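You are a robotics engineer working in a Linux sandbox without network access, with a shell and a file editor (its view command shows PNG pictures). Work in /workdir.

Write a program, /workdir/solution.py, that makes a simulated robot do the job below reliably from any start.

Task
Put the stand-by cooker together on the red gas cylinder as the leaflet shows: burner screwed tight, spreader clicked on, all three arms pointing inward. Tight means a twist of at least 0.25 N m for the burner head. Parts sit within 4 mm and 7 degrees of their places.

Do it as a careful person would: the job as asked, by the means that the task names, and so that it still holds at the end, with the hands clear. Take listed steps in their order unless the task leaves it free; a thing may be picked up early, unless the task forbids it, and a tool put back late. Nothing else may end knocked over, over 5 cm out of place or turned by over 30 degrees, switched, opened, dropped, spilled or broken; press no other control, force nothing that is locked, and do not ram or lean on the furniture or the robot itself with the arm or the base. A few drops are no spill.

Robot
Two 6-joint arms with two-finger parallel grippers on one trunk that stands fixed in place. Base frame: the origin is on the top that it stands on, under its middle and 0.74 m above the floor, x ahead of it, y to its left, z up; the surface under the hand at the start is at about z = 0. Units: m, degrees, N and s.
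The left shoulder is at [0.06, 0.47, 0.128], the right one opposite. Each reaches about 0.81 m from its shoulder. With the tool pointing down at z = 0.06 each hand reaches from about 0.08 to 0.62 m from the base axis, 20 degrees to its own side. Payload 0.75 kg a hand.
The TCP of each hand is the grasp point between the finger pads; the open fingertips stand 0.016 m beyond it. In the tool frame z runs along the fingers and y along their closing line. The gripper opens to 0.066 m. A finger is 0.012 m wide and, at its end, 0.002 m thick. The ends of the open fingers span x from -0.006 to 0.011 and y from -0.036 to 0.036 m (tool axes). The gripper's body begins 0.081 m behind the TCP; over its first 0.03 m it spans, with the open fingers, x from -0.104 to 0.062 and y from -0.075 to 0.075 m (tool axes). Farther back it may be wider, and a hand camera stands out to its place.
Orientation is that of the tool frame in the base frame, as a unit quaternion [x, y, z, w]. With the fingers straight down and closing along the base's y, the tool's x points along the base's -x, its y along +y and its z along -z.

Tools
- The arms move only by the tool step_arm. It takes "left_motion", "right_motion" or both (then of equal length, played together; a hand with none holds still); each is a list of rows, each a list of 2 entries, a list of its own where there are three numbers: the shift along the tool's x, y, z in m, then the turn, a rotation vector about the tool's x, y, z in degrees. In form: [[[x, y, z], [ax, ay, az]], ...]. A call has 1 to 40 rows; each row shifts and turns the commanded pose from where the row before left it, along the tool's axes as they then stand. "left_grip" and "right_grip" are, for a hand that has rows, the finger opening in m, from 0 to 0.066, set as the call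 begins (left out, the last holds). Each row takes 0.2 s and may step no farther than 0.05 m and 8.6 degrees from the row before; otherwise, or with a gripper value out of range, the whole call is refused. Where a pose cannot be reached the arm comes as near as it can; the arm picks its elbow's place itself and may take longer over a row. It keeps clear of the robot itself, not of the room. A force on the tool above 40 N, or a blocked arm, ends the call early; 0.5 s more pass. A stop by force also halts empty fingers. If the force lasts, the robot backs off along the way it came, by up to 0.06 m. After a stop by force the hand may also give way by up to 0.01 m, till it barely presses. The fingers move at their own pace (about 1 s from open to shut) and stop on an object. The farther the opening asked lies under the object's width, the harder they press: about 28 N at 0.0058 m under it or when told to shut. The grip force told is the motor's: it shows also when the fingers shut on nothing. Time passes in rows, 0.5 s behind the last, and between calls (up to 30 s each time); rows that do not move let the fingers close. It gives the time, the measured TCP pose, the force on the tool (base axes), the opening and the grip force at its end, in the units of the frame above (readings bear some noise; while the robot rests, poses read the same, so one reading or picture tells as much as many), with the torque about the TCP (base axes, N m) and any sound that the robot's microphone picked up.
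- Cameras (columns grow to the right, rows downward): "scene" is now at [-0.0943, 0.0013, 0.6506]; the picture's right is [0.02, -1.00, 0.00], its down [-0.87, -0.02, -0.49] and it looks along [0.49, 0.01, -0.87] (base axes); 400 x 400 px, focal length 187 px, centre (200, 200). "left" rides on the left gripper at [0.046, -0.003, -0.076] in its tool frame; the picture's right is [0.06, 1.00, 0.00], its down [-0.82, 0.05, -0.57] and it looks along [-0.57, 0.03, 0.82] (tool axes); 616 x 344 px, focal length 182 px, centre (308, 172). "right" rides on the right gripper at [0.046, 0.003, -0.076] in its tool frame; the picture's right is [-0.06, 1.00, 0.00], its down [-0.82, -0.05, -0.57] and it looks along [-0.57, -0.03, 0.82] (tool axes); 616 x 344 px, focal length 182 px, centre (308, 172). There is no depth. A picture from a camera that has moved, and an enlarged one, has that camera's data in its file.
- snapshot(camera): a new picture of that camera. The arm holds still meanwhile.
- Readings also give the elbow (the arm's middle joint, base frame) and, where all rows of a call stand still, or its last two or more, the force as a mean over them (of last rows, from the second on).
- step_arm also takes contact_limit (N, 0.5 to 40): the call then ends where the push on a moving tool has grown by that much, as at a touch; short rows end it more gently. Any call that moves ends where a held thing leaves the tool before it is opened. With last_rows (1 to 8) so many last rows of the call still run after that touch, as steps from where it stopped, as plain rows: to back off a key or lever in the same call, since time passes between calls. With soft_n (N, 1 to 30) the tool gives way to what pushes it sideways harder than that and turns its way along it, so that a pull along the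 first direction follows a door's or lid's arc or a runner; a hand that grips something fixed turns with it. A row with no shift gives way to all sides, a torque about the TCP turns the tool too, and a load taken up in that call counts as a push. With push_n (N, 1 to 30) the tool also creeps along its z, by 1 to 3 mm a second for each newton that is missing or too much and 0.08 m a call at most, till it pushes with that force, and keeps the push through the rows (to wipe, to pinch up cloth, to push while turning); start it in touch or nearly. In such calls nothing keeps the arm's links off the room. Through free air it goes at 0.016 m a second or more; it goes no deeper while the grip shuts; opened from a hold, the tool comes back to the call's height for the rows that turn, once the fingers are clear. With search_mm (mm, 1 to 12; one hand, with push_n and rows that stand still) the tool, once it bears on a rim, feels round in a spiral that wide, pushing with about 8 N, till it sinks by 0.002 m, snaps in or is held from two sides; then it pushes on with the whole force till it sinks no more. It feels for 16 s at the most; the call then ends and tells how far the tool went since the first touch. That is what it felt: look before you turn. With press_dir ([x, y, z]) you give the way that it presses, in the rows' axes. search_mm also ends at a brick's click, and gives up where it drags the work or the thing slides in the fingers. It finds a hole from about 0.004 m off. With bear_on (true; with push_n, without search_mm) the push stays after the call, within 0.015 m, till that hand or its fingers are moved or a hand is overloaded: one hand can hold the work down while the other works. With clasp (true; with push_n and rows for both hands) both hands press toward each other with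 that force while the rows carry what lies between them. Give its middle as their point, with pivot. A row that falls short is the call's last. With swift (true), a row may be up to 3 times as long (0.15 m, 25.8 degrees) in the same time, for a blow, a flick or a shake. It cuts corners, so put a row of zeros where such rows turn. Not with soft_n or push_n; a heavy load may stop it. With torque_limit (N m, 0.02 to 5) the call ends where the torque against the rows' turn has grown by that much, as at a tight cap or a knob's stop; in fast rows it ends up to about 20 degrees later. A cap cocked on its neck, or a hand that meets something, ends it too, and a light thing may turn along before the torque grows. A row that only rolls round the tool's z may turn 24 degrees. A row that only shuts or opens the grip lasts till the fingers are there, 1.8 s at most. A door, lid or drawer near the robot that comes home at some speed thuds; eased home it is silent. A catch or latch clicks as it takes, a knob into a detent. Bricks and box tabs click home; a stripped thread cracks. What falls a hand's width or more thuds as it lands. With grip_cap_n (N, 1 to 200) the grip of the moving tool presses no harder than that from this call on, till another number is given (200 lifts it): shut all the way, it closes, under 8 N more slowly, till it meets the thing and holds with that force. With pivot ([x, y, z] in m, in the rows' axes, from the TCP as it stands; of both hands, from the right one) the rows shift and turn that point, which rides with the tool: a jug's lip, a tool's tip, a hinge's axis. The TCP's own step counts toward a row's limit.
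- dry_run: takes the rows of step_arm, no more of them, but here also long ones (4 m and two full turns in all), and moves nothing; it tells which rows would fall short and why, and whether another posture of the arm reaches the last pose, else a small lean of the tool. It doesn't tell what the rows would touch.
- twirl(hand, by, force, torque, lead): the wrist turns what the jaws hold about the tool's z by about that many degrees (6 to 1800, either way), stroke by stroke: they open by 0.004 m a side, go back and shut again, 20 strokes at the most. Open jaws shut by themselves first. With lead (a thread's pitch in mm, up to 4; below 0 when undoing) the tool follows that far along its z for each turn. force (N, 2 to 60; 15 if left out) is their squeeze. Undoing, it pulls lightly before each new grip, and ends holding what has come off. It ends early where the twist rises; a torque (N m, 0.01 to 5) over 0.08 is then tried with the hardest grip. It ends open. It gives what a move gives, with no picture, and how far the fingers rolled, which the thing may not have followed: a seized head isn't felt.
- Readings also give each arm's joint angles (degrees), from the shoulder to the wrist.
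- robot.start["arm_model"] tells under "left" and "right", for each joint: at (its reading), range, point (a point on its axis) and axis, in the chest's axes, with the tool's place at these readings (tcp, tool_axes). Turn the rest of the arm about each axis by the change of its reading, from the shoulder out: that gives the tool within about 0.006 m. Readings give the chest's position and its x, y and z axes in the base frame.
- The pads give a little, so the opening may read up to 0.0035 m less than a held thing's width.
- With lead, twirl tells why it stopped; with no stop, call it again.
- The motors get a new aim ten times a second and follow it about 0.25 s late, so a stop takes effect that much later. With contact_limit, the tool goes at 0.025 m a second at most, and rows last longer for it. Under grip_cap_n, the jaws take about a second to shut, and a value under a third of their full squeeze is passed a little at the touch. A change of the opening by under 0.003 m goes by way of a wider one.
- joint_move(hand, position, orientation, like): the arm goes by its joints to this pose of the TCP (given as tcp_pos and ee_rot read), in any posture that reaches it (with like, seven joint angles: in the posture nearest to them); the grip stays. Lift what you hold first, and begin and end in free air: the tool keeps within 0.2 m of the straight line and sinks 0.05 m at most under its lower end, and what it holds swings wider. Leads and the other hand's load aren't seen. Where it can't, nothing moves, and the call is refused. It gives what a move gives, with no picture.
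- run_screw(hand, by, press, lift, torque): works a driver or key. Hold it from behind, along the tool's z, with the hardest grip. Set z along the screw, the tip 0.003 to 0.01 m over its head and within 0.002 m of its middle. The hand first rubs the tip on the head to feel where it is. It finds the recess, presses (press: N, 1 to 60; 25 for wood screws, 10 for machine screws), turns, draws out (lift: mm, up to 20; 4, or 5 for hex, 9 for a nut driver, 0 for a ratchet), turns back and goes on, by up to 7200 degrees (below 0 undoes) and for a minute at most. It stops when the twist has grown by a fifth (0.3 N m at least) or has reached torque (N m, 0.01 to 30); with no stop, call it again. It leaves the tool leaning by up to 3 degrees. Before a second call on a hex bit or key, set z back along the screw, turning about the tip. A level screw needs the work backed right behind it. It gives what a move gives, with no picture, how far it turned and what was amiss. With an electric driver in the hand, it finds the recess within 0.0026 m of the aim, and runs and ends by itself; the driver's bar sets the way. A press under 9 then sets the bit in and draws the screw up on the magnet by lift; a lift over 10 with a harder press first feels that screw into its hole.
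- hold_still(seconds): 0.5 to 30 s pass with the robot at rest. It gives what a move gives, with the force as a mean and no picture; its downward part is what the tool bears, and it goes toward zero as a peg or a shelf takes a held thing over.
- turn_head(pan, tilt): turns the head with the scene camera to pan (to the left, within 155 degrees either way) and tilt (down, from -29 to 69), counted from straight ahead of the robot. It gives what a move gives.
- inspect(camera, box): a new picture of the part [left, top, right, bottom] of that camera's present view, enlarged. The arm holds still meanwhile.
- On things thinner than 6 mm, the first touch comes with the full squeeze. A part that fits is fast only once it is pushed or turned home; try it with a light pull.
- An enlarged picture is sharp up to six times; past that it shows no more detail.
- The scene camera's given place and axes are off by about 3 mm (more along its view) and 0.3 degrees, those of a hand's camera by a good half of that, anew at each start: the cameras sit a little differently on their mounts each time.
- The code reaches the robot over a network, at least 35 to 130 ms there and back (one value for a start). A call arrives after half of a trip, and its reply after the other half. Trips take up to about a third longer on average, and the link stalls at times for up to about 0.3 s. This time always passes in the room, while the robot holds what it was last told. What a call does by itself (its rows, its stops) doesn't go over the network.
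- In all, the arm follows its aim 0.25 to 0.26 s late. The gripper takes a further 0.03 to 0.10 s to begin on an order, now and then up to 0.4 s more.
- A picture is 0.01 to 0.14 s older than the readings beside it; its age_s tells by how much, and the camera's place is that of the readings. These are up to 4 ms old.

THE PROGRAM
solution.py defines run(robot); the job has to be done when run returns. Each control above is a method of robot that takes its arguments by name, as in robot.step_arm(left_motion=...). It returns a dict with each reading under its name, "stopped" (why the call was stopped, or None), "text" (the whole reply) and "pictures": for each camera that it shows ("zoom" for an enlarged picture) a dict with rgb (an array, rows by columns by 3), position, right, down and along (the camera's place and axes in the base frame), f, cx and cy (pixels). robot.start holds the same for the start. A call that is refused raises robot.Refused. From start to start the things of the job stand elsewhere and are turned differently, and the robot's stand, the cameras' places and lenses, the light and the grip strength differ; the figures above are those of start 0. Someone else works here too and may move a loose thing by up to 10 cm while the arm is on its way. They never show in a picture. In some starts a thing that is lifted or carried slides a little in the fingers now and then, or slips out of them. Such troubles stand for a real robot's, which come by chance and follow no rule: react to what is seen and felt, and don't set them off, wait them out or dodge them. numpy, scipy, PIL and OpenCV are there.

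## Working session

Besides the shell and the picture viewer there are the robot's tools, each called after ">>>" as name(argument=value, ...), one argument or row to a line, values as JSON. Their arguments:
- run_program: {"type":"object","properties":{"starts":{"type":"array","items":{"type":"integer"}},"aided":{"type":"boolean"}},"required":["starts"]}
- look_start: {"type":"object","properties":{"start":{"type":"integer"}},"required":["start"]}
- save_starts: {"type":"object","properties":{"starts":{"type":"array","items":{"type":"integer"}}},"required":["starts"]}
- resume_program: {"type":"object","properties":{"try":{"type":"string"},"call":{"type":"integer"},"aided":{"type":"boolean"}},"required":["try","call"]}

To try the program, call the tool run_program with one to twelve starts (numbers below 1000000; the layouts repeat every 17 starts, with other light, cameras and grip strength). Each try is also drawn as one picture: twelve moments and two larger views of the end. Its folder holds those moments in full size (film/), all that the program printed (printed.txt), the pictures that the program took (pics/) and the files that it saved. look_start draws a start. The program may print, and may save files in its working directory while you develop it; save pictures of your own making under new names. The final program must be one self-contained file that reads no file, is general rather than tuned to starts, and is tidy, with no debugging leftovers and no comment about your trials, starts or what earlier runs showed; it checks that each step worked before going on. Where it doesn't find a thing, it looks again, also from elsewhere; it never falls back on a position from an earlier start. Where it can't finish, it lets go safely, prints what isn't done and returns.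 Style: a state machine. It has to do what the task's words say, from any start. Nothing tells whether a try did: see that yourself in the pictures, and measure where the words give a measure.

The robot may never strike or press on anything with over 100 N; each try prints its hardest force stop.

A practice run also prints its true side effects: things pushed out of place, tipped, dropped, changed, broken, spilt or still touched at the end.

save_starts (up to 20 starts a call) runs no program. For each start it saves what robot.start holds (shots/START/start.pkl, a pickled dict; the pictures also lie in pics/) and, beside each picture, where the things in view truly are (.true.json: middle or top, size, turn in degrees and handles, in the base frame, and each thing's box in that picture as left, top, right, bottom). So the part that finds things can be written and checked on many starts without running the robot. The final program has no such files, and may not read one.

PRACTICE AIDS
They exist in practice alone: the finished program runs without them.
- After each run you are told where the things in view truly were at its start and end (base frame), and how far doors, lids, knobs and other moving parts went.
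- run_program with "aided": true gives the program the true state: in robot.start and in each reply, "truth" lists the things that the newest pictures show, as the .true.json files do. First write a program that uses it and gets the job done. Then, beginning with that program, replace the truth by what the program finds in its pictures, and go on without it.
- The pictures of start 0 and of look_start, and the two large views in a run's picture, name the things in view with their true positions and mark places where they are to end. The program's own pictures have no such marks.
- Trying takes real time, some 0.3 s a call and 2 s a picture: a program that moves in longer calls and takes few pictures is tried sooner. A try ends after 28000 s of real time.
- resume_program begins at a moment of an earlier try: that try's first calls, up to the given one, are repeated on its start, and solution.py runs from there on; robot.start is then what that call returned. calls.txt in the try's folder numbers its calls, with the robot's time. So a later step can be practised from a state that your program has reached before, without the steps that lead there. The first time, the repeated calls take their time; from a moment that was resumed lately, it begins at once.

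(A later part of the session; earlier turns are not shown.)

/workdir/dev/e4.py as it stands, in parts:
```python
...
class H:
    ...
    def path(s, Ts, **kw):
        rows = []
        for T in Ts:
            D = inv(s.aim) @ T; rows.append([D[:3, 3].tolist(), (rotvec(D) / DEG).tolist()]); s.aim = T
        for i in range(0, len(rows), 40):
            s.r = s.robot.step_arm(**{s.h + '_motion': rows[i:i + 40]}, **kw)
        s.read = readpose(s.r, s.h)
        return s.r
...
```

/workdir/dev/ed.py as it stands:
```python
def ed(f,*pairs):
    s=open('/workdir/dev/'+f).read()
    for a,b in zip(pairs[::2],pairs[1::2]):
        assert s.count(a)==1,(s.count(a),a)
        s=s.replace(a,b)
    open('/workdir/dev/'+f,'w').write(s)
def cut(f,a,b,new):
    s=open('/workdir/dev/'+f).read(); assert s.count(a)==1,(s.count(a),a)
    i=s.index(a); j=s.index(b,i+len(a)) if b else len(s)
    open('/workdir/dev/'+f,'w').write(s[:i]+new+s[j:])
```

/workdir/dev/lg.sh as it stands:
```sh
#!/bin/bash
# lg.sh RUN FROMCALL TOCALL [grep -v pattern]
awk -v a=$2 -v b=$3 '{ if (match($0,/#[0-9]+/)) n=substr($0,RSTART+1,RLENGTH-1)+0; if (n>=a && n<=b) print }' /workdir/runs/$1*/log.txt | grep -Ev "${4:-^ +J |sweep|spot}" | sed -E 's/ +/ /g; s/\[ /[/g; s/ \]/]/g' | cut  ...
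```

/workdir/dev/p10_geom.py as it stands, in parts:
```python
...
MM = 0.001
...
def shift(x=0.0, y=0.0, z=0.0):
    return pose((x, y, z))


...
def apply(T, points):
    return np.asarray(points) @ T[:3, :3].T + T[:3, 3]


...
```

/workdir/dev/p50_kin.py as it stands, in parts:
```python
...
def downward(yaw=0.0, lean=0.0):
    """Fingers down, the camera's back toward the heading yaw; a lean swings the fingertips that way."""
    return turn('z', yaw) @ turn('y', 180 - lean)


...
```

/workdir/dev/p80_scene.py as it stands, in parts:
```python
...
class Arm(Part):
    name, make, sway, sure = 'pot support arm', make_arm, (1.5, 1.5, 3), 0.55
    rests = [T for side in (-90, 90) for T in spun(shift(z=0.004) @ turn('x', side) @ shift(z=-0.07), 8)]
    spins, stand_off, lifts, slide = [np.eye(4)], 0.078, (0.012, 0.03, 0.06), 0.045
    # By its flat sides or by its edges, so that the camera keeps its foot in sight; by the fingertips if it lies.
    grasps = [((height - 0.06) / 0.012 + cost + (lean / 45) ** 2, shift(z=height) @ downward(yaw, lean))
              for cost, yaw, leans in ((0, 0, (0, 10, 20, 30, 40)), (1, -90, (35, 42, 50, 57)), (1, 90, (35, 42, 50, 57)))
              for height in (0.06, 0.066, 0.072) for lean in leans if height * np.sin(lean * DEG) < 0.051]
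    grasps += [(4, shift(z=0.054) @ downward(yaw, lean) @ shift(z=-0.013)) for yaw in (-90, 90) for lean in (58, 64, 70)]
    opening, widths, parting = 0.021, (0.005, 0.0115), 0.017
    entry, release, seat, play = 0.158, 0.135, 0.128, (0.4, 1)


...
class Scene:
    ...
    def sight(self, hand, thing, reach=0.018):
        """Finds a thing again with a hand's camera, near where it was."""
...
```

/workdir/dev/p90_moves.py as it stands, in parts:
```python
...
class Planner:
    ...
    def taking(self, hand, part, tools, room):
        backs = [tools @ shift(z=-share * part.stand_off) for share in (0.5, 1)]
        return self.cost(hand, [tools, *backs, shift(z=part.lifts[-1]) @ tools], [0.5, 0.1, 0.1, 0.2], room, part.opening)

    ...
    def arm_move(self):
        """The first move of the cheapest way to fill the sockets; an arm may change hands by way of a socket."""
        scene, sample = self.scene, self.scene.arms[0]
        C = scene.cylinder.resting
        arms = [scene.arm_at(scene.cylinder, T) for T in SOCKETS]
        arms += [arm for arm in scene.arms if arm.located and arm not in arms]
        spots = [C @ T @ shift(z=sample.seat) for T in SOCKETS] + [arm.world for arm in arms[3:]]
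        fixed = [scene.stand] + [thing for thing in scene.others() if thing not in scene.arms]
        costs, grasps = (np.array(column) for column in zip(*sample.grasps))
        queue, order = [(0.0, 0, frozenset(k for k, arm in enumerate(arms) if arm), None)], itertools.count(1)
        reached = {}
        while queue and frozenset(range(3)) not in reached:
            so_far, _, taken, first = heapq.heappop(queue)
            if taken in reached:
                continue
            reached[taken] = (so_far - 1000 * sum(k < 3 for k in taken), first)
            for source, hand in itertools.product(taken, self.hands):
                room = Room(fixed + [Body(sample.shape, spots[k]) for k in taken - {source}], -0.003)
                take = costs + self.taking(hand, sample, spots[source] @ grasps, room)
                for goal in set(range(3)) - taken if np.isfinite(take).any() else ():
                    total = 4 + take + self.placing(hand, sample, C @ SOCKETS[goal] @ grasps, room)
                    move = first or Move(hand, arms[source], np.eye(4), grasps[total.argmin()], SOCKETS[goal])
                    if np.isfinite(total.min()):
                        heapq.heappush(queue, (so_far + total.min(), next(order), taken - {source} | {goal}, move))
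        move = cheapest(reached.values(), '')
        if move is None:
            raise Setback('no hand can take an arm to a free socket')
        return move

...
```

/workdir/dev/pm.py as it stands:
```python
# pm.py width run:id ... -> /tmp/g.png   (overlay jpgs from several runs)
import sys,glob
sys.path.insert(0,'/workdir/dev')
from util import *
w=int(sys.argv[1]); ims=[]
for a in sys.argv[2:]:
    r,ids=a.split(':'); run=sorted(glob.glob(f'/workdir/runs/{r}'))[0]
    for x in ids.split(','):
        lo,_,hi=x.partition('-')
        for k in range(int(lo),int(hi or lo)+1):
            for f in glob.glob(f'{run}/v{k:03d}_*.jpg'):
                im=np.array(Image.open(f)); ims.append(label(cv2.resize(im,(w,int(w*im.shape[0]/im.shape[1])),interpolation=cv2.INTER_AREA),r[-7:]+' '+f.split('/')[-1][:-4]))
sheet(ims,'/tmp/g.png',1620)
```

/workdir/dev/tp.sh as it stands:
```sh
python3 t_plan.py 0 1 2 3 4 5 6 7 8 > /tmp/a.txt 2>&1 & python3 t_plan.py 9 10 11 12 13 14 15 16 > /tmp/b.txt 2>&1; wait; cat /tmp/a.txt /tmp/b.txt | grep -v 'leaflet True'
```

View /tmp/g.png

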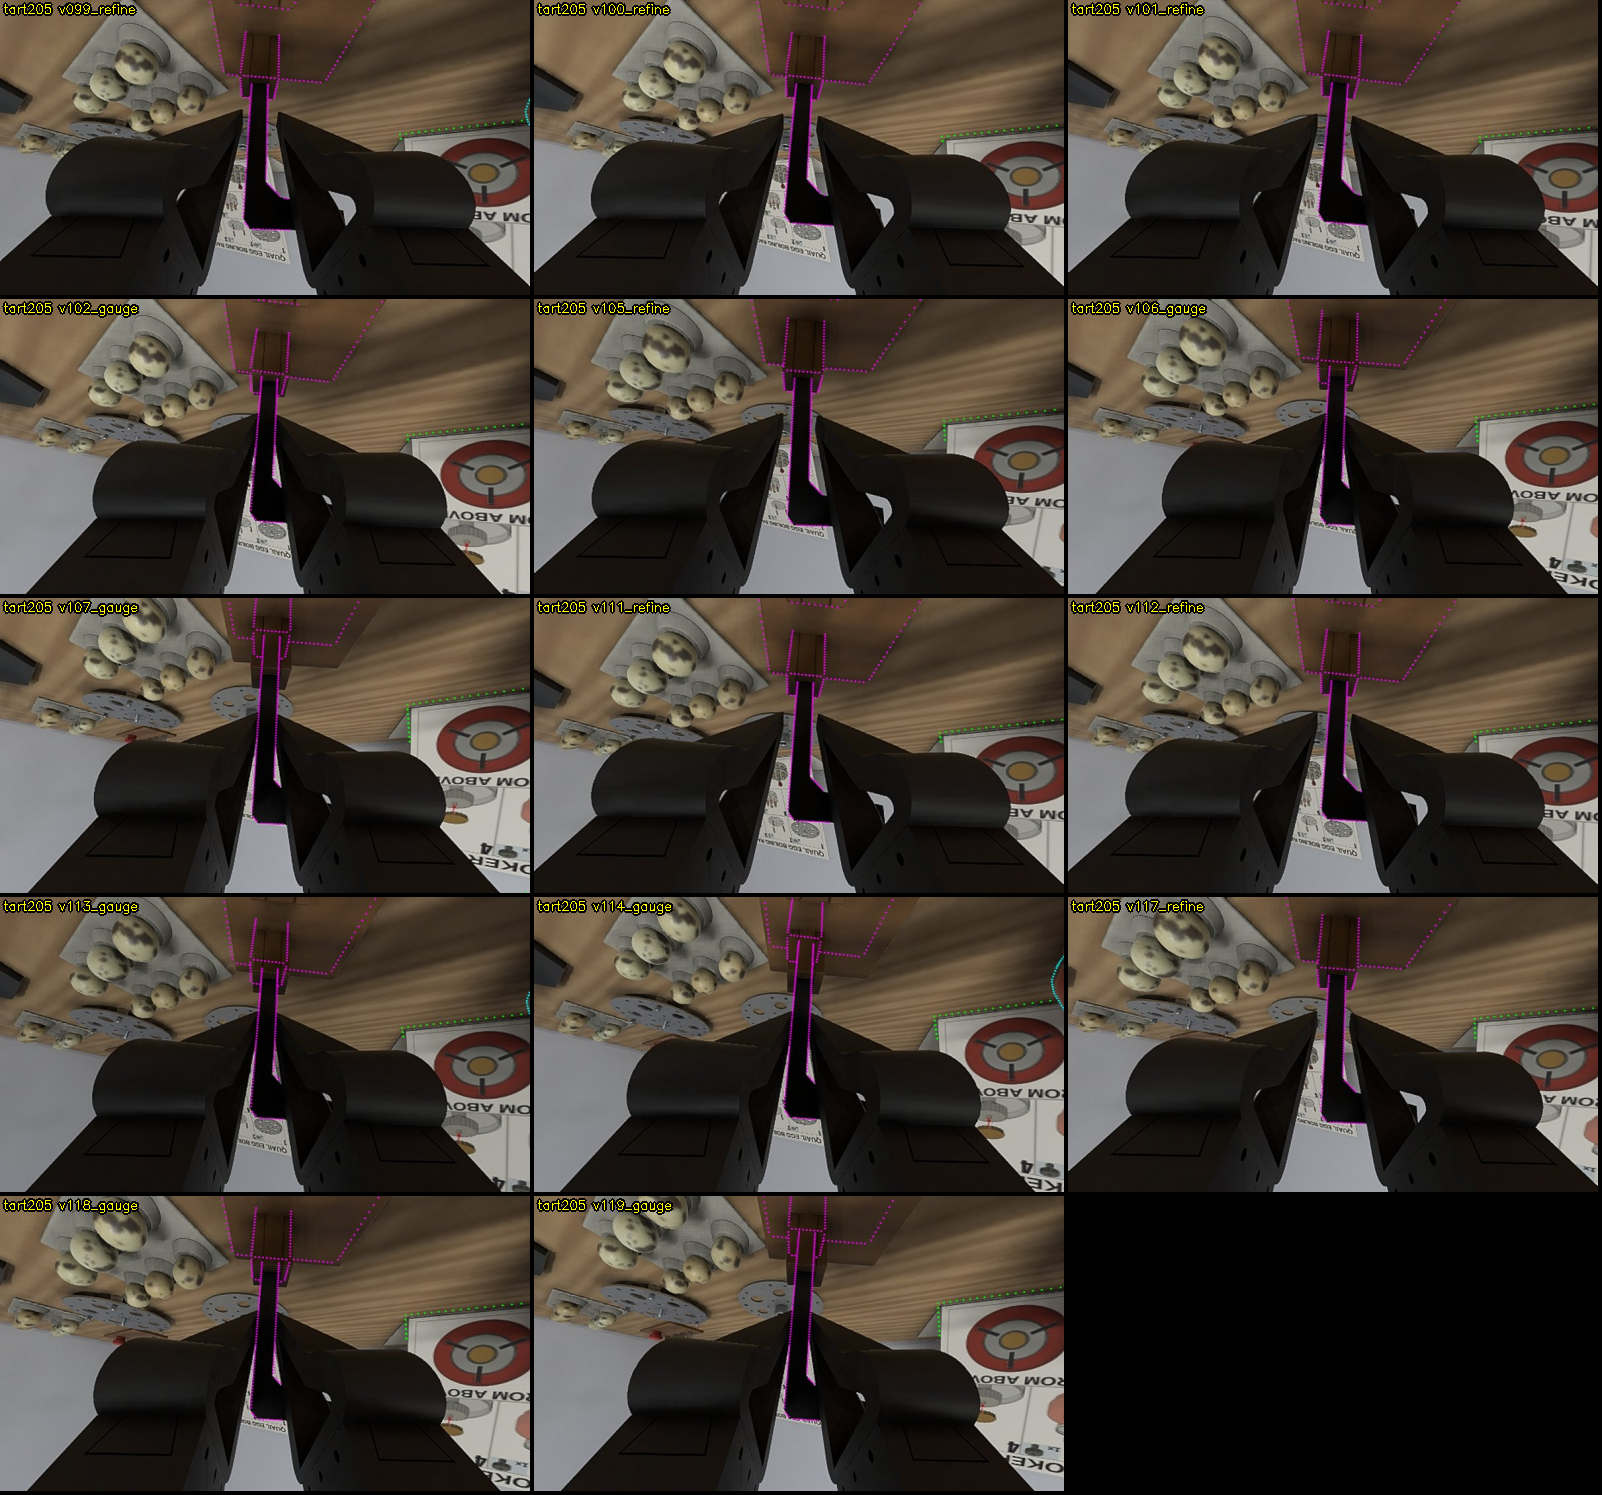

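```bash
cd /workdir; for s in 204 205 206 214 219; do echo "-- $s"; grep -E '^!!|== pick|hoisted' runs/030_start$s/log.txt | awk '/support arm grasp/{s=1} s' | sed -E 's/ +/ /g; s/t=[0-9]+ real=[0-9]+//; s/place.*//; s/pot support arm//' | tr '\n' ' ' | sed 's/==/\n==/g' | cut -c1-190; echo; done;  dev/lg.sh 030_start214 0 700 '^ +J |sweep|spot|== (surv|cali|choo)' | awk '/support arm grasp/{c++} c==1' | awk '/== recover/{s=1} !s' | cut -c1-150
```

```text
-- 204

== pick #304  right  grasp[ 0. 0. 66. 0. 170. 0.]   hoisted False  hoisted False  hoisted False 
== pick #420  right  grasp[ 0. 0. 72. 102.8 102.8 -39.5]   hoisted False  hoisted False  hoisted False 
== pick #486  right  grasp[ 0. 0. 72. -102.8 102.8 39.5]   hoisted False  hoisted False  hoisted False 

-- 205

== pick #230  right  grasp[ 0. 0. 66. 0. 140. 0.]   hoisted False  hoisted False  hoisted False 
== pick #293  left  grasp[ 0. 0. 66. 0. 180. 0.]   hoisted False  hoisted False  hoisted False 
== pick #344  left  grasp[ 0. 0. 72. 107.3 107.3 -33.8]  !! lift Setback('the  slid in the fingers') 
== pick #376  left  grasp[ 0. 0. 72. 102.8 102.8 -39.5]   hoisted False  hoisted True !! lift Setback('the holder came up with the arm') 
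== pick #401  left  grasp[ 0. 0. 72. 107.3 107.3 -33.8]   hoisted False  hoisted True !! lift Setback('the holder came up with the arm') 
== pick #432  left  grasp[ 0. 0. 72. 102.8 102.8 -39.5]   hoisted False  hoisted True !! lift Setback('the holder came up with the arm') 

-- 206

== pick #208  right  grasp[ 0. 0. 66. 0. 160. 0.]   hoisted False  hoisted False  hoisted False 
== pick #255  left  grasp[ 0. 0. 60. 0. 180. 0.]  !! pick Setback("the left hand was stopped: stopped in row 2 (left hand): the force on the tool changed by as much as was asked; the command
== pick #271  left  grasp[ 0. 0. 60. 0. 180. 0.]  
== pick #330  right  grasp[ 0. 0. 66. 0. 160. 0.]   hoisted False  hoisted False  hoisted False 
== pick #402  right  grasp[ 0. 0. 72. 102.8 102.8 -39.5]   hoisted False  hoisted False  hoisted False 

-- 214

== pick #248  right  grasp[ 0. 0. 66. 0. 140. 0.]   hoisted False  hoisted True !! lift Setback('the holder came up with the arm') 
== pick #275  right  grasp[ 0. 0. 66. 0. 140. 0.]   hoisted False  hoisted False  hoisted False 
== pick #424  left  grasp[ 0. 0. 60. 0. 180. 0.]  !! lift Setback('the  slid in the fingers') 
== pick #448  left  grasp[ 0. 0. 60. 0. 180. 0.]  
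== pick #511  right  grasp[ 0. 0. 66. 0. 140. 0.]   hoisted False  hoisted False  hoisted False 
== pick #597  left  grasp[ 0. 0. 72. 102.8 102.8 -39.5]   hoisted False  hoisted True !! lift Setback('the holder came up with the arm') 
== pick #623  left  grasp[ 0. 0. 72. 107.3 107.3 -33.8]   hoisted True !! lift Setback('the holder came up with the arm') 
== pick #646  left  grasp[ 0. 0. 72. 102.8 102.8 -39.5]   hoisted False  hoisted False  hoisted False 

-- 219

== pick #249  right  grasp[ 0. 0. 66. 0. 170. 0.]   hoisted False  hoisted False  hoisted False 
== pick #299  left  grasp[ 0. 0. 66. 0. 180. 0.]  
== pick #366  right  grasp[ 0. 0. 72. 107.3 107.3 -33.8]   hoisted False  hoisted False  hoisted False 
== pick #415  right  grasp[ 0. 0. 66. 0. 170. 0.]   hoisted False  hoisted False  hoisted False 

== pick #248 t=484 real=757 right pot support arm grasp[0. 0. 66. 0. 140. 0.] place[-37.5 -65. 0. 0. 0. 60.]
 #249 l join0 t=489 p=[325.5 175.5 283.5] F=[-3.1 3.7 -5.1] tw=0.03 r=20.8 w=56.2 
 #250 l step14 t=493 p=[203.8 460.2 331.8] F=[2.4 -1. 2.] tw=0.01 r=4.4 w=56.2 
 #251 r step21 {'right_grip': 0.021} t=498 p=[416.9 -74.9 144.1] F=[-2.7 -2.3 0.5] tw=0.05 r=-78.7 w=21.2 
 sight arm holder [344.5 -38.2 3.3 0.3 -0.5 99.1] moved [-7.3 1. 3.3] v064
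 #253 r step5 t=500 p=[408.3 -77.5 143.7] F=[7.1 5.4 -0.8] tw=0.06 r=-79.8 w=21.2 
 #254 r step11 {'contact_limit': 18} t=504 p=[400.8 -44.9 102.1] F=[-5.5 -5.1 0.4] tw=0.06 r=-80.2 w=21.2 
 refine ['arm [-0.4 -0.2 0. 0. -0.3 0.]'] ho77 ar91 ar87 ar89 v065
 #256 r step7 {'contact_limit': 18} t=506 p=[398.3 -30.9 84.7] F=[-4.3 -5. 0.7] tw=0.04 r=-80.3 w=21.2 
 refine ['arm [0.1 -0.3 0.2 -0.1 -0. -0.]'] ho77 ar88 ar86 ar86 v066
 #258 r step1 {'right_grip': 0} t=508 p=[398.7 -30.7 84.5] F=[-6.4 -5.8 1.2] tw=0.01 r=-80.3 w=7.0 
== lift #258 t=508 real=773
 #259 r step6 t=510 p=[397.3 -33.4 89.7] F=[1.6 2.3 -8.3] tw=-0.02 r=-78.8 w=7.0 
 gauge 0.79 [-1.2 -0. 0.6 0. -0. -0.] -> [-7.1 -0.2 3.6 0.4 -1.2 -0.4] v067
 hoisted False
 #261 r step8 t=515 p=[395.6 -31.3 108.1] F=[1.9 1.9 -9.] tw=0.10 r=-77.3 w=7.0 
 gauge 0.66 [-7.1 -0.2 3.6 0.4 -1.2 -0.4] -> [-7. -0. 3.5 0.7 -0.9 -0.6] v068
 hoisted True
 #263 r step9 t=520 p=[397.9 -31.9 86.4] F=[0.9 -0.7 5.9] tw=0.08 r=-80.0 w=7.0 
 #264 r step1 {'right_grip': 0.017} t=521 p=[397.5 -33. 82.5] F=[1.3 -0.5 2.3] tw=0.01 r=-80.1 w=17.2 
 #265 r step11 t=524 p=[402.5 -80.3 147.7] F=[6.3 4.8 -2.3] tw=-0.03 r=-78.9 w=17.2 
!! lift Setback('the holder came up with the arm')
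```

```bash
cd /workdir; for s in 204 205 206 214 219; do echo "-- $s"; grep -E '^== (mate|lower|click)' runs/030_start$s/log.txt | awk '{gsub("#","",$3)} $2=="mate"{a=$3; n=$6" "$7} $2!="mate"{printf "%s:%d  ", n, $3-a}'; echo; done; dev/lg.sh 030_start204 318 412 'J |sweep|step|refine' | grep -E 'LOOK|==|gauge' | cut -c1-90 | head -50
```

```text
-- 204
left wind:26  left burner:84  left flame:6  right pot:83  right pot:38  right pot:21  
-- 205
left wind:12  left burner:41  left flame:22  right pot:30  left pot:22  
-- 206
left wind:12  left burner:26  left flame:18  right pot:14  left pot:24  right pot:38  right pot:28  
-- 214
left wind:32  left burner:10  left flame:30  right pot:118  left pot:32  right pot:54  left pot:14  
-- 219
left wind:13  left burner:22  left flame:51  right pot:20  left pot:35  right pot:11  right pot:6  
 gauge 0.9 [0.8 -0.1 0.6 0.2 0.4 0.2] -> [0.4 -0.1 0.8 0.1 0.3 0.2] v079
== carry #320 t=581 real=904
 gauge 0.81 [0.4 -0.1 0.8 0.1 0.3 0.2] -> [0.2 -0.1 1.1 0.1 0.1 0.2] v081
== mate #324 t=590 real=919 right pot support arm grasp[0. 0. 66. 0. 170. 0.] place[-37.5 
 LOOK [0.2 0.1 162.3] tilt [-0.2 0.1 -0.3]
 LOOK [-1.5 0.6 159.6] tilt [-0.1 0.1 -0.2]
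 LOOK [-0.8 0.1 158.9] tilt [-0. -0.4 -0.2]
 LOOK [-0.8 0.1 159.4] tilt [-0.1 -0.6 -0.3]
 LOOK [-0.3 0.2 159.3] tilt [0. -0.7 -0.3]
 LOOK [-1.1 0.2 156.6] tilt [0. -0.1 -0.3]
 gauge 0.79 [1.1 -0.1 0.7 -0. 0.3 0.3] -> [1.4 -0.1 0.5 -0. 0.7 0.3] v088
 LOOK [0.5 -0.5 165.6] tilt [-0.2 0.1 0.]
 LOOK [-0.1 0.1 161.3] tilt [-0.1 0.6 0.1]
 LOOK [-1.5 0.4 156.1] tilt [0.1 1.5 0.1]
 gauge 0.74 [1.3 -0.1 0.5 -0.1 0.5 0.3] -> [0.6 -0.1 0.8 -0.1 0. 0.3] v092
 LOOK [-1. 0.7 163.5] tilt [0.1 0.3 0.3]
 LOOK [2.5 -0. 160.8] tilt [0.3 0.2 0.1]
 LOOK [0.4 1.1 161.9] tilt [0.4 0.6 0.2]
 LOOK [1.8 0.3 161.2] tilt [0.6 1. -0.1]
 LOOK [0.9 0.3 161.3] tilt [0.6 1.2 -0.2]
 LOOK [0.5 0.3 154.2] tilt [0.7 2.2 -0.2]
== lower #407 t=683 real=1064
 LOOK [1.4 0.3 146.7] tilt [-0.1 -0.2 -0.1]
 LOOK [1. 0.5 139.7] tilt [0.2 -0.3 -0.1]
```

```bash
cd /workdir; dev/lg.sh 030_start214 290 445 'J |sweep|step|refine' | grep -E 'LOOK|==|gauge' | cut -c1-90 | head -60;  dev/lg.sh 030_start214 428 440 'J |sweep'
```

```text
 gauge 0.63 [-1.3 -0.3 -0. -0.2 1.3 0.] -> [-1.3 -0.2 -0.2 -0.1 1.7 -0.] v076
== mate #293 t=576 real=872 right pot support arm grasp[0. 0. 66. 0. 140. 0.] place[-37.5 
 LOOK [-1.4 -0.3 164.5] tilt [-0.2 0.3 0.2]
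 LOOK [-1.2 1.1 159.3] tilt [1. 0.9 0.7]
 LOOK [-1.1 0.4 159.3] tilt [1.1 0.8 0.6]
 LOOK [-0.3 -0.1 161.] tilt [1.7 0.4 0.7]
 LOOK [-0.8 -0.3 156.5] tilt [1.5 0.9 0.7]
 gauge 0.58 [-0.3 -0.1 -0.6 -0.1 1.7 -0.1] -> [-1. -0.2 -0.6 -0.2 1.1 0.] v082
 LOOK [-2.6 0. 166.1] tilt [0.1 0.3 -0.]
 LOOK [-0.5 -0.2 157.7] tilt [0.4 0.7 0.]
 LOOK [0.6 0.9 163.2] tilt [0.9 -0.1 -0.]
 LOOK [-0. 0.7 163.6] tilt [0.7 0.3 -0.1]
 LOOK [-0.1 0.1 157.9] tilt [0.4 1.1 -1.1]
 LOOK [-0.8 -0.2 158.6] tilt [0.5 1.4 -1.3]
 gauge 0.59 [-1.2 -0.2 -0.2 -0.2 1.4 0.] -> [-1. -0.2 1.7 -0.3 2.1 0.1] v089
 LOOK [-0.7 -0.2 165.6] tilt [-0.1 0.2 0.3]
 LOOK [-0.4 -0.3 157.8] tilt [-0.1 0.8 0.7]
 LOOK [1.5 -1.6 161.2] tilt [-0.7 0. 0.7]
 LOOK [1.6 -0.1 159.8] tilt [-0.7 0.1 1.2]
 LOOK [2.4 1.4 162.6] tilt [-0.8 -0.3 1.8]
 LOOK [1.5 0.3 158.2] tilt [-1.5 0.1 1.7]
 gauge 0.6 [-1.2 -0.1 2.1 -0.1 2.3 -0.1] -> [-1.5 -0.1 2.2 -0. 2.4 -0.2] v096
 LOOK [-1.7 0. 163.1] tilt [-0.3 0.6 0.]
 LOOK [-1.1 -0.1 160.8] tilt [-0.3 0.7 -0.]
 LOOK [-0.2 -0.4 153.8] tilt [-0.6 1. 0.1]
== lower #411 t=709 real=1083
 LOOK [-0. -0.5 145.6] tilt [-0. -0.2 -0.1]
 LOOK [0. -0.5 137.6] tilt [-0.1 -0.3 0.]
 LOOK [-0.1 -0.3 134.2] tilt [0.1 0.1 0.2]
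== release #420 t=718 real=1101
== check #422 t=723 real=1105
== choose #424 t=723 real=1116
== pick #424 t=723 real=1117 left pot support arm grasp[0. 0. 60. 0. 180. 0.] place[75. 0.
== lift #433 t=752 real=1141
 gauge 0.72 [-1.1 -0. 0.6 0. -0.3 0.] -> [1.7 0.1 20.3 -0.5 -17.5 -1.1] v108
== recover #438 t=761 real=1154
== survey #440 t=764 real=1158
 #428 l step5 t=743 p=[270.9 116.1 269.4] F=[-3.6 5.6 -3.9] tw=-0.02 r=114.0 w=21.7 
 #429 l step12 {'contact_limit': 18} t=747 p=[270.3 117. 214.1] F=[2.7 -4.5 2.6] tw=0.02 r=114.5 w=21.7 
 refine ['cyli [-0.8 -0.6 0.1 -0.2 0.2 -0.]'] cy84 sh51 he68 sp70 ar84 so64 v106
 #431 l step7 {'contact_limit': 18} t=750 p=[270.7 117.2 191.3] F=[5.1 -6.8 1.4] tw=-0.02 r=113.4 w=21.7 
 refine ['cyli [-0.3 -0.1 -0.3 -0.1 0. 0.1]'] cy77 sh44 he69 sp69 ar89 so74 v107
 #433 l step1 {'left_grip': 0} t=752 p=[270.8 117.2 191.3] F=[3.4 -5.5 1.] tw=-0.01 r=113.4 w=7.0 
== lift #433 t=752 real=1141
 #434 l step6 t=753 p=[271.1 117.1 203.7] F=[0.9 -0.7 -3.7] tw=-0.04 r=113.5 w=7.0 
 gauge 0.72 [-1.1 -0. 0.6 0. -0.3 0.] -> [1.7 0.1 20.3 -0.5 -17.5 -1.1] v108
 #436 l step5 t=757 p=[271. 117.1 208.3] F=[-1.6 2.6 -3.9] tw=0.00 r=113.4 w=7.0 
 #437 l step1 {'left_grip': 0.017} t=758 p=[270.9 116.8 209.4] F=[-1. 2.9 -3.3] tw=0.00 r=113.5 w=17.4 
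 #438 l step11 t=761 p=[272.1 118.4 287.4] F=[-4.9 5.5 -5.6] tw=-0.03 r=113.8 w=17.4 
!! lift Setback('the pot support arm slid in the fingers')
== recover #438 t=761 real=1154
 #439 l step1 {'left_grip': 0.0294} t=762 p=[272.2 118.4 287.5] F=[-1.7 1.4 0.2] tw=-0.01 r=113.8 w=29.3 
 #440 l step10 t=764 p=[272.6 119.7 350.] F=[-5.1 8.2 -7.9] tw=-0.01 r=114.1 w=29.3 
== survey #440 t=764 real=1158
```

```bash
cd /workdir; python3 dev/pm.py 530 030_start214:107-108,78-81; dev/lg.sh 030_start214 293 345 'sweep|refine|step' | cut -c1-230 | head -40
```

```text
== mate #293 t=576 real=872 right pot support arm grasp[0. 0. 66. 0. 140. 0.] place[-37.5 -65. 0. 0. 0. 60.]
 J r 0 1 q 74.21 30.65 55.12 -17.43 59.94 28.76 went -0.00 -0.20 1.16 -0.32 -1.10 0.57 lag -0.03 -2.27 0.02 -0.42 -0.71 0.54 err 0.06 -0.05 0.14 0.07 0.20 -0.25 mm [-0.9 
 LOOK [-1.4 -0.3 164.5] tilt [-0.2 0.3 0.2]
 J r 0 1 q 74.16 30.94 55.33 -17.07 59.58 28.69 went -0.06 0.41 0.01 0.05 -0.27 0.00 lag -0.17 -0.59 -0.34 -0.20 -0.53 0.17 err 0.01 -0.12 0.21 0.32 -0.09 -0.07 mm [-1.1 
 J r 0 1 q 74.03 30.95 55.20 -16.86 59.46 28.59 went -0.12 0.00 -0.00 -0.03 -0.14 0.00 lag -0.16 -1.47 -0.00 -0.11 -0.58 0.21 err -0.00 0.01 -0.13 0.23 0.01 -0.11 mm [-0.
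 J r 0 1 q 73.85 30.88 55.27 -16.38 59.82 28.22 went -0.06 0.00 0.00 -0.01 0.08 0.00 lag -0.04 -1.40 -0.20 -0.38 -0.48 0.47 err -0.12 -0.07 0.07 0.50 0.28 -0.37 mm [-0.3 
 J r 0 1 q 73.82 30.94 54.94 -15.92 59.42 27.89 went -0.04 0.00 -0.00 -0.02 -0.41 0.00 lag 0.05 -1.52 0.21 -0.35 -0.59 0.43 err 0.01 0.06 -0.34 0.47 0.01 -0.33 mm [-1.1 1
 J r 0 1 q 73.63 30.97 55.13 -15.60 59.85 27.85 went -0.14 0.13 0.00 -0.01 0.26 0.00 lag -0.05 -0.54 -0.32 -0.21 -0.37 0.15 err -0.05 -0.10 0.19 0.33 0.17 -0.04 mm [-0.6 
 J r 0 1 q 73.62 30.91 55.33 -15.45 59.32 27.69 went -0.07 0.00 -0.00 -0.02 -0.37 0.00 lag -0.13 -1.37 -0.33 -0.06 -0.42 0.26 err 0.06 -0.06 0.20 0.18 -0.17 -0.16 mm [-1.
 LOOK [-1.2 1.1 159.3] tilt [1. 0.9 0.7]
 J r 0 1 q 73.56 30.98 55.25 -15.41 59.31 27.62 went -0.13 0.00 -0.00 -0.03 -0.17 0.00 lag -0.21 -1.49 -0.05 0.04 -0.66 0.18 err 0.07 0.07 -0.08 0.07 0.16 -0.07 mm [-0.9 
 J r 0 1 q 73.52 30.93 55.35 -15.35 59.20 27.75 went -0.08 0.00 -0.00 -0.02 -0.09 0.00 lag -0.21 -1.38 -0.23 0.05 -0.57 -0.03 err 0.04 -0.05 0.10 0.07 -0.01 0.13 mm [-0.7
 J r 0 1 q 73.49 30.93 55.33 -15.33 59.21 27.70 went -0.08 0.00 -0.00 -0.02 -0.08 0.00 lag -0.27 -1.42 -0.11 0.07 -0.66 0.15 err 0.04 -0.00 -0.02 0.04 0.08 -0.05 mm [-0.5
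 J r 0 1 q 73.48 31.00 55.15 -15.28 59.47 27.63 went -0.05 0.00 -0.00 -0.01 -0.07 0.00 lag -0.08 -1.50 0.05 0.06 -0.96 0.17 err 0.04 0.07 -0.18 0.06 0.33 -0.07 mm [-0.5 -
 J r 0 1 q 73.48 30.91 55.33 -15.32 59.23 27.69 went -0.05 0.00 -0.00 -0.01 -0.16 0.00 lag -0.09 -1.33 -0.31 0.14 -0.73 0.05 err 0.05 -0.09 0.18 -0.02 -0.07 0.06 mm [-0.6
 J r 0 1 q 73.49 30.93 55.26 -15.32 59.27 27.68 went -0.05 0.00 -0.00 -0.01 -0.10 0.00 lag -0.09 -1.45 -0.06 0.10 -0.90 0.11 err 0.05 0.03 -0.07 0.02 0.14 -0.01 mm [-0.5 
 LOOK [-1.1 0.4 159.3] tilt [1.1 0.8 0.6]
 J r 0 1 q 73.24 30.82 55.97 -15.04 58.19 27.55 went -0.07 0.00 -0.00 -0.02 -0.19 0.00 lag -0.12 -1.31 -0.84 -0.17 0.09 0.24 err -0.17 -0.11 0.71 0.29 -0.89 -0.14 mm [0.7
 J r 0 1 q 73.21 30.37 56.15 -14.84 58.18 27.65 went 0.05 -0.32 -0.01 -0.03 0.17 0.00 lag 0.08 -2.15 -0.31 -0.12 -0.02 -0.00 err -0.08 -0.13 0.19 0.24 -0.18 0.10 mm [0.1 
 LOOK [-0.3 -0.1 161.] tilt [1.7 0.4 0.7]
 LOOK [-0.8 -0.3 156.5] tilt [1.5 0.9 0.7]
 J r 0 1 q 73.16 30.57 55.90 -14.17 59.26 26.83 went 0.00 0.04 -0.42 0.07 0.37 -0.12 lag 0.08 -0.59 -1.08 0.12 0.00 0.19 err -0.07 0.04 0.74 0.50 -0.12 -0.39 mm [-1. -1.1
 gauge 0.58 [-0.3 -0.1 -0.6 -0.1 1.7 -0.1] -> [-1. -0.2 -0.6 -0.2 1.1 0.] v082
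 J r 0 1 q 74.23 30.65 54.67 -17.09 60.80 28.71 went 0.24 0.12 -0.43 -0.74 0.35 0.43 lag 0.11 -0.21 -1.14 -0.46 -0.26 0.34 err 0.10 -0.37 0.42 0.08 0.21 0.07 mm [-1.7 -1.
 LOOK [-2.6 0. 166.1] tilt [0.1 0.3 -0.]
 J r 0 1 q 73.88 31.21 54.69 -16.23 60.00 28.52 went -0.15 0.60 0.01 0.06 -0.50 0.00 lag 0.01 -0.31 -0.44 -0.43 -0.06 0.37 err -0.21 -0.04 0.02 0.80 -0.29 -0.19 mm [0.1 0
 J r 0 1 q 73.92 31.22 54.95 -16.44 59.97 28.71 went -0.06 0.00 0.00 -0.01 0.20 0.00 lag -0.21 -1.28 -0.67 -0.02 0.08 -0.00 err 0.11 0.01 0.26 -0.21 -0.23 0.19 mm [-0.7 0
 J r 0 1 q 73.89 31.19 54.89 -16.42 60.28 28.50 went -0.05 -0.14 -0.00 -0.03 0.02 0.00 lag -0.01 -2.33 -0.36 -0.29 -0.42 0.40 err 0.01 0.12 -0.06 0.06 0.29 -0.21 mm [-0.3
 J r 0 1 q 73.87 31.16 55.05 -16.35 60.03 28.47 went -0.01 0.00 -0.00 -0.01 -0.24 0.00 lag 0.01 -1.28 -0.58 -0.30 -0.19 0.21 err -0.01 -0.03 0.16 0.07 -0.02 -0.03 mm [-0.
 J r 0 1 q 73.86 30.83 55.09 -16.38 59.81 28.42 went -0.01 -0.14 -0.00 -0.03 -0.15 0.00 lag -0.01 -2.09 -0.47 -0.23 -0.14 0.24 err 0.01 -0.20 0.05 0.00 -0.06 -0.05 mm [-0
 J r 0 1 q 73.90 31.10 55.31 -16.58 59.87 28.62 went -0.02 0.17 0.00 0.02 0.01 0.00 lag -0.06 -0.42 -0.64 0.00 -0.15 -0.01 err 0.06 0.10 0.22 -0.23 0.05 0.20 mm [-0.1 -0.
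 LOOK [-0.5 -0.2 157.7] tilt [0.4 0.7 0.]
 J r 0 1 q 73.93 30.84 55.24 -16.57 59.81 28.72 went 0.01 -0.22 -0.00 -0.04 -0.14 0.00 lag -0.02 -2.12 -0.35 -0.28 -0.25 0.08 err 0.02 -0.04 -0.07 0.06 0.08 0.10 mm [-0.4
 J r 0 1 q 73.93 30.74 55.40 -16.62 59.98 28.71 went -0.04 0.00 -0.00 -0.01 -0.02 0.00 lag -0.04 -1.16 -0.58 -0.18 -0.32 0.19 err 0.04 -0.10 0.16 -0.05 0.20 -0.01 mm [-0.
 J r 0 1 q 73.94 30.77 55.30 -16.62 60.06 28.70 went -0.03 0.00 -0.00 -0.01 -0.35 0.00 lag -0.04 -1.28 -0.32 -0.24 -0.64 0.19 err 0.04 0.02 -0.10 0.02 0.43 -0.01 mm [-0.5
 J r 0 1 q 73.90 30.71 55.36 -16.52 59.96 28.65 went -0.03 0.00 -0.00 -0.01 -0.34 0.00 lag 0.01 -1.20 -0.48 -0.34 -0.66 0.23 err -0.01 -0.06 0.06 0.11 0.24 -0.05 mm [-0.4
 J r 0 1 q 73.95 30.69 55.38 -16.69 59.90 28.86 went -0.03 0.00 -0.00 -0.01 -0.31 0.00 lag -0.08 -1.24 -0.44 -0.07 -0.80 -0.02 err 0.08 -0.02 0.02 -0.16 0.26 0.21 mm [-0.
 J r 0 1 q 73.89 30.79 55.13 -16.46 59.43 28.75 went -0.03 0.00 -0.00 -0.01 -0.26 0.00 lag 0.03 -1.36 -0.17 -0.47 -0.45 0.29 err -0.03 0.10 -0.25 0.24 -0.22 -0.11 mm [-0.
 LOOK [0.6 0.9 163.2] tilt [0.9 -0.1 -0.]
 J r 0 1 q 73.96 30.93 55.35 -16.72 59.47 29.08 went -0.05 0.19 0.00 0.03 0.29 0.00 lag -0.11 -0.34 -0.63 0.06 0.21 -0.14 err 0.11 -0.05 0.21 -0.29 -0.25 0.33 mm [-0.5 0.
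```

View /tmp/g.png

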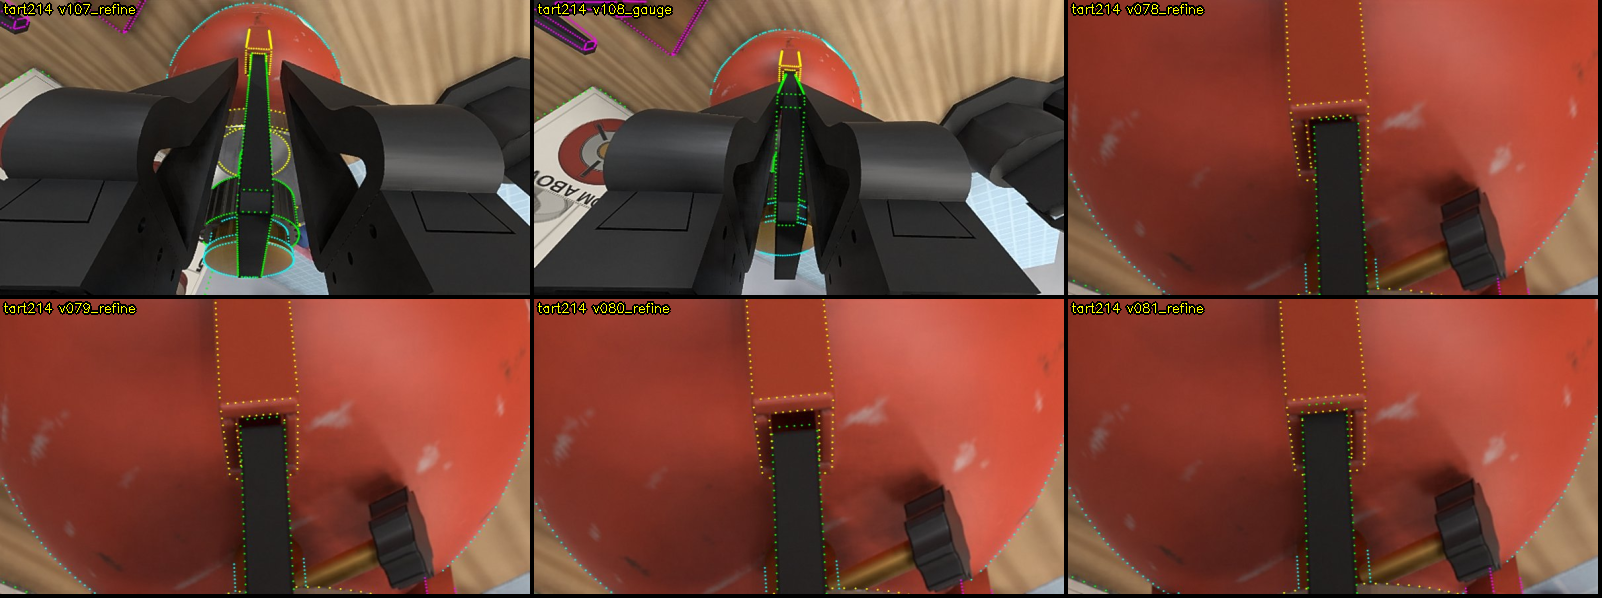

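```bash
cd /workdir/dev; cat snap.py; cat > /tmp/sc.py <<'E'
import sys; sys.path.insert(0,'/workdir/dev')
from all import *
from scipy.spatial import cKDTree
# dense points on bar + gusset
P=[(x,y,z) for x in np.arange(5.3,42,.5) for y in np.arange(-4,4.1,1) for z in [np.interp(x,[5,12.5,42],[94.5,101.3,106])+d for d in (0,2,4,6,8)] if z<=115]
P=np.array(P)*MM
def finger(w):
    out=[]
    for z in np.arange(-50,16.6,.5):
        x0=np.interp(z,[-52,-37,16.5],[-26,-18.4,-2.2]); x1=np.interp(z,[-52,-37,16.5],[27,19.4,7.9]); y0=np.interp(z,[-37,16.5],[3.3,.3]); y1=np.interp(z,[-37,16.5],[21.4,1.3])
        out+=[(x,s*(w/2+y),z) for x in np.linspace(x0,x1,12) for y in np.linspace(y0,y1,10) for s in(-1,1)]
    return np.array(out)*MM
tree=cKDTree(P)
for dx in (0,3):
  for lean in (35,42,50,57):
    print(dx,lean,[(h,round(min(tree.query(apply(shift(z=h*MM)@downward(90,lean)@shift(dx*MM),finger(w)))[0].min() for w in (9.5,21))/MM,1), round(apply(shift(z=h*MM)@downward(90,lean)@shift(dx*MM),finger(10))[:,2].min()/MM)) for h in (57,60,63,66,69,72)])
E
python3 /tmp/sc.py | sed 's/np.float64//g; s/[()]//g'
```

```text
from all import *
import glob as _gl
def loadsnap(run,k):
    d=pickle.load(open(_gl.glob(f'/workdir/runs/{run}*/v{k:03d}.pkl')[0],'rb'))
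    hb=Body(make_fingers(d['width']),d['carrier']); sc=Scene()
    v=View(dict(rgb=cv2.imdecode(d['rgb'],1),f=d['f'],cx=d['c'][0],cy=d['c'][1]),hb,d['mount'])
    for t,(W,loc,par) in zip(sc.things,d['things']):
        t.place(W,hb if par=='hand' else None if par is None else sc.things[par]); t.known=loc and par is None
    return sc,v,d
def crop(v,point,half,out=400,bodies=(),others=()):
    c=v.project(np.array([point]))[0]; r=half*v.f/apply(inv(v.camera),point)[2]; k=out/(2*r)
    M=np.array([[k,0,out/2-k*(c[0]-.5)-.5],[0,k,out/2-k*(c[1]-.5)-.5]]); im=cv2.warpAffine(v.rgb,M,(out,out),flags=cv2.INTER_CUBIC)
    im=np.clip((im/255.)**.75*255,0,255).astype(np.uint8)
    for i,b in enumerate(bodies):
        for p in v.marks(b.world,v.outline(b,[*bodies,*others,v.carrier]))[0]:
            q=(p-c)*k+out/2-.5
            if np.abs(q).max()<1e4: cv2.circle(im,(int(q[0]*16),int(q[1]*16)),18,[(0,255,0),(0,255,255),(255,0,255),(255,255,0)][i%4],-1,cv2.LINE_AA,4)
    return im
def v6(T): return np.r_[T[:3,3]/MM,rotvec(T)/DEG].round(1)
0 35 [57, 1.8, 39, 60, 0.9, 42, 63, 0.2, 45, 66, 0.2, 48, 69, 0.1, 51, 72, 0.1, 54]
0 42 [57, 6.1, 39, 60, 4.8, 42, 63, 3.6, 45, 66, 2.4, 48, 69, 1.1, 51, 72, 0.2, 54]
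0 50 [57, 10.7, 40, 60, 9.1, 43, 63, 7.4, 46, 66, 5.8, 49, 69, 4.3, 52, 72, 2.8, 55]
0 57 [57, 14.6, 41, 60, 12.7, 44, 63, 10.7, 47, 66, 8.8, 50, 69, 6.9, 53, 72, 5.0, 56]
3 35 [57, 4.5, 37, 60, 3.6, 40, 63, 2.7, 43, 66, 1.7, 46, 69, 0.8, 49, 72, 0.2, 52]
3 42 [57, 8.8, 37, 60, 7.5, 40, 63, 6.3, 43, 66, 5.1, 46, 69, 3.8, 49, 72, 2.6, 52]
3 50 [57, 13.5, 38, 60, 11.9, 41, 63, 10.2, 44, 66, 8.6, 47, 69, 7.0, 50, 72, 5.4, 53]
3 57 [57, 17.4, 39, 60, 15.5, 42, 63, 13.6, 45, 66, 11.6, 48, 69, 9.7, 51, 72, 7.8, 54]
```

```bash
cd /workdir/dev; python3 - <<'E'
from ed import *
cut('p80_scene.py', "    # By its flat sides or by its edges, so", "    opening, widths, parting = 0.021", '''    # By its flat sides; by its edges, clear of its bar; by the fingertips if it lies.  The camera keeps its foot in sight.
    grasps = [((height - 60) / 12 + (lean / 45) ** 2, shift(z=height * MM) @ downward(0, lean))
              for height in (60, 66, 72) for lean in (0, 10, 20, 30, 40)]
    grasps += [(1 + (lean / 45) ** 2, shift(z=height * MM) @ downward(yaw, lean) @ shift(4 * MM)) for yaw in (-90, 90)
               for height, lean in ((62, 35), (62, 42), (68, 42), (64, 50), (70, 50), (64, 57))]
    grasps += [(4, shift(z=0.054) @ downward(yaw, lean) @ shift(z=-0.013)) for yaw in (-90, 90) for lean in (58, 64, 70)]
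''')
ed('p90_moves.py', """                take = costs + self.taking(hand, sample, spots[source] @ grasps, room)
""", """                take = costs + self.taking(hand, sample, spots[source] @ grasps, room)
                if taken & ends == taken & held == {source}:
                    take += 6
""", """        reached = {}
""", """        held = {k for k, arm in enumerate(arms) if arm and arm.parent is scene.holder}
        ends = {k for k in held if abs(arms[k].T[1, 3]) > 0.02}  # the holder, with no other arm in it, tends to cling to these
        reached = {}
""")
E
bash tp.sh | sed -E 's/ \[[^]]*\]//g; s/lsh.*TURN//'
```

```text
0  l L0 320 e49 r-0 p101 lsp> L10 rF0>2 L10 rE2>0 L50 rW1>1 L50 2s
1  l L0 320 e73 r-0 p92 lsp> L0 lF2>1 L0 rW0>2 L50 rF1>0 L40 4s
2  l L0 320 e64 r-0 p95 lsp> L10 rF0>2 L20 lF0*>1 L0 rE2>0 L50 rF1>2 L20 4s
3  l L16 140 e39 r-16 p100 lsp> L20 rE2>0 L42 rW0>1 L42 rF1>2 L10 2s
4  r L0 320 e62 r0 p96 lsp> L20 rE2>0 L42 rW0>1 L35 rF1>2 L0 3s
5  l L0 320 e58 r-0 p98 lsp> L10 rF0>2 L10 lE2>1 L50 rE1>0 L42 3s
6  r L0 320 e52 r0 p100 lsp> L-30 rF0>2 L0 rE2>0 L42 rW1>1 L42 2s
7  l L0 320 e69 r-0 p93 lsp> L10 rF0>2 L10 lF0*>1 L0 rE2>0 L50 rF1>2 L10 4s
8  r L0 320 e39 r0 p105 lsp> L20 rE2>0 L42 rW0>1 L42 rF1>2 L0 2s
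9  l L0 320 e43 r-0 p103 lsp> L10 rF0>2 L10 rE2>0 L42 rW1>1 L35 2s
10  l L0 320 e85 r-0 p89 lsp> L0 rF0>2 L40 lF2>0 L0 lE1>1 L42 5s
11  l L0 320 e73 r-0 p92 lsp> L-10 rF0>2 L20 lF0*>0 L0 rF2>2 L20 lF2*>1 L0 rF1>2 L20 4s
12  l L0 320 e59 r-0 p97 lsp> L-10 rF0>2 L10 rE2>0 L42 no hand can take an arm to a free socket 2s
13  l L0 320 e65 r-0 p95 lsp> L10 rF0>2 L30 lF0*>1 L0 rE2>0 L58 rF1>2 L30 3s
14  l L0 320 e44 r-0 p103 lsp> L10 rF0>2 L10 rE2>0 L50 rW1>1 L42 2s
15  l L0 320 e72 r-0 p92 lsp> L0 rF0>2 L10 lF0*>1 L0 rF2>2 L10 lF2*>0 L0 rF1>2 L10 6s
16  l L0 320 e48 r-0 p101 lsp> L10 rF0>2 L10 rE2>0 L42 rW1>1 L42 2s
```

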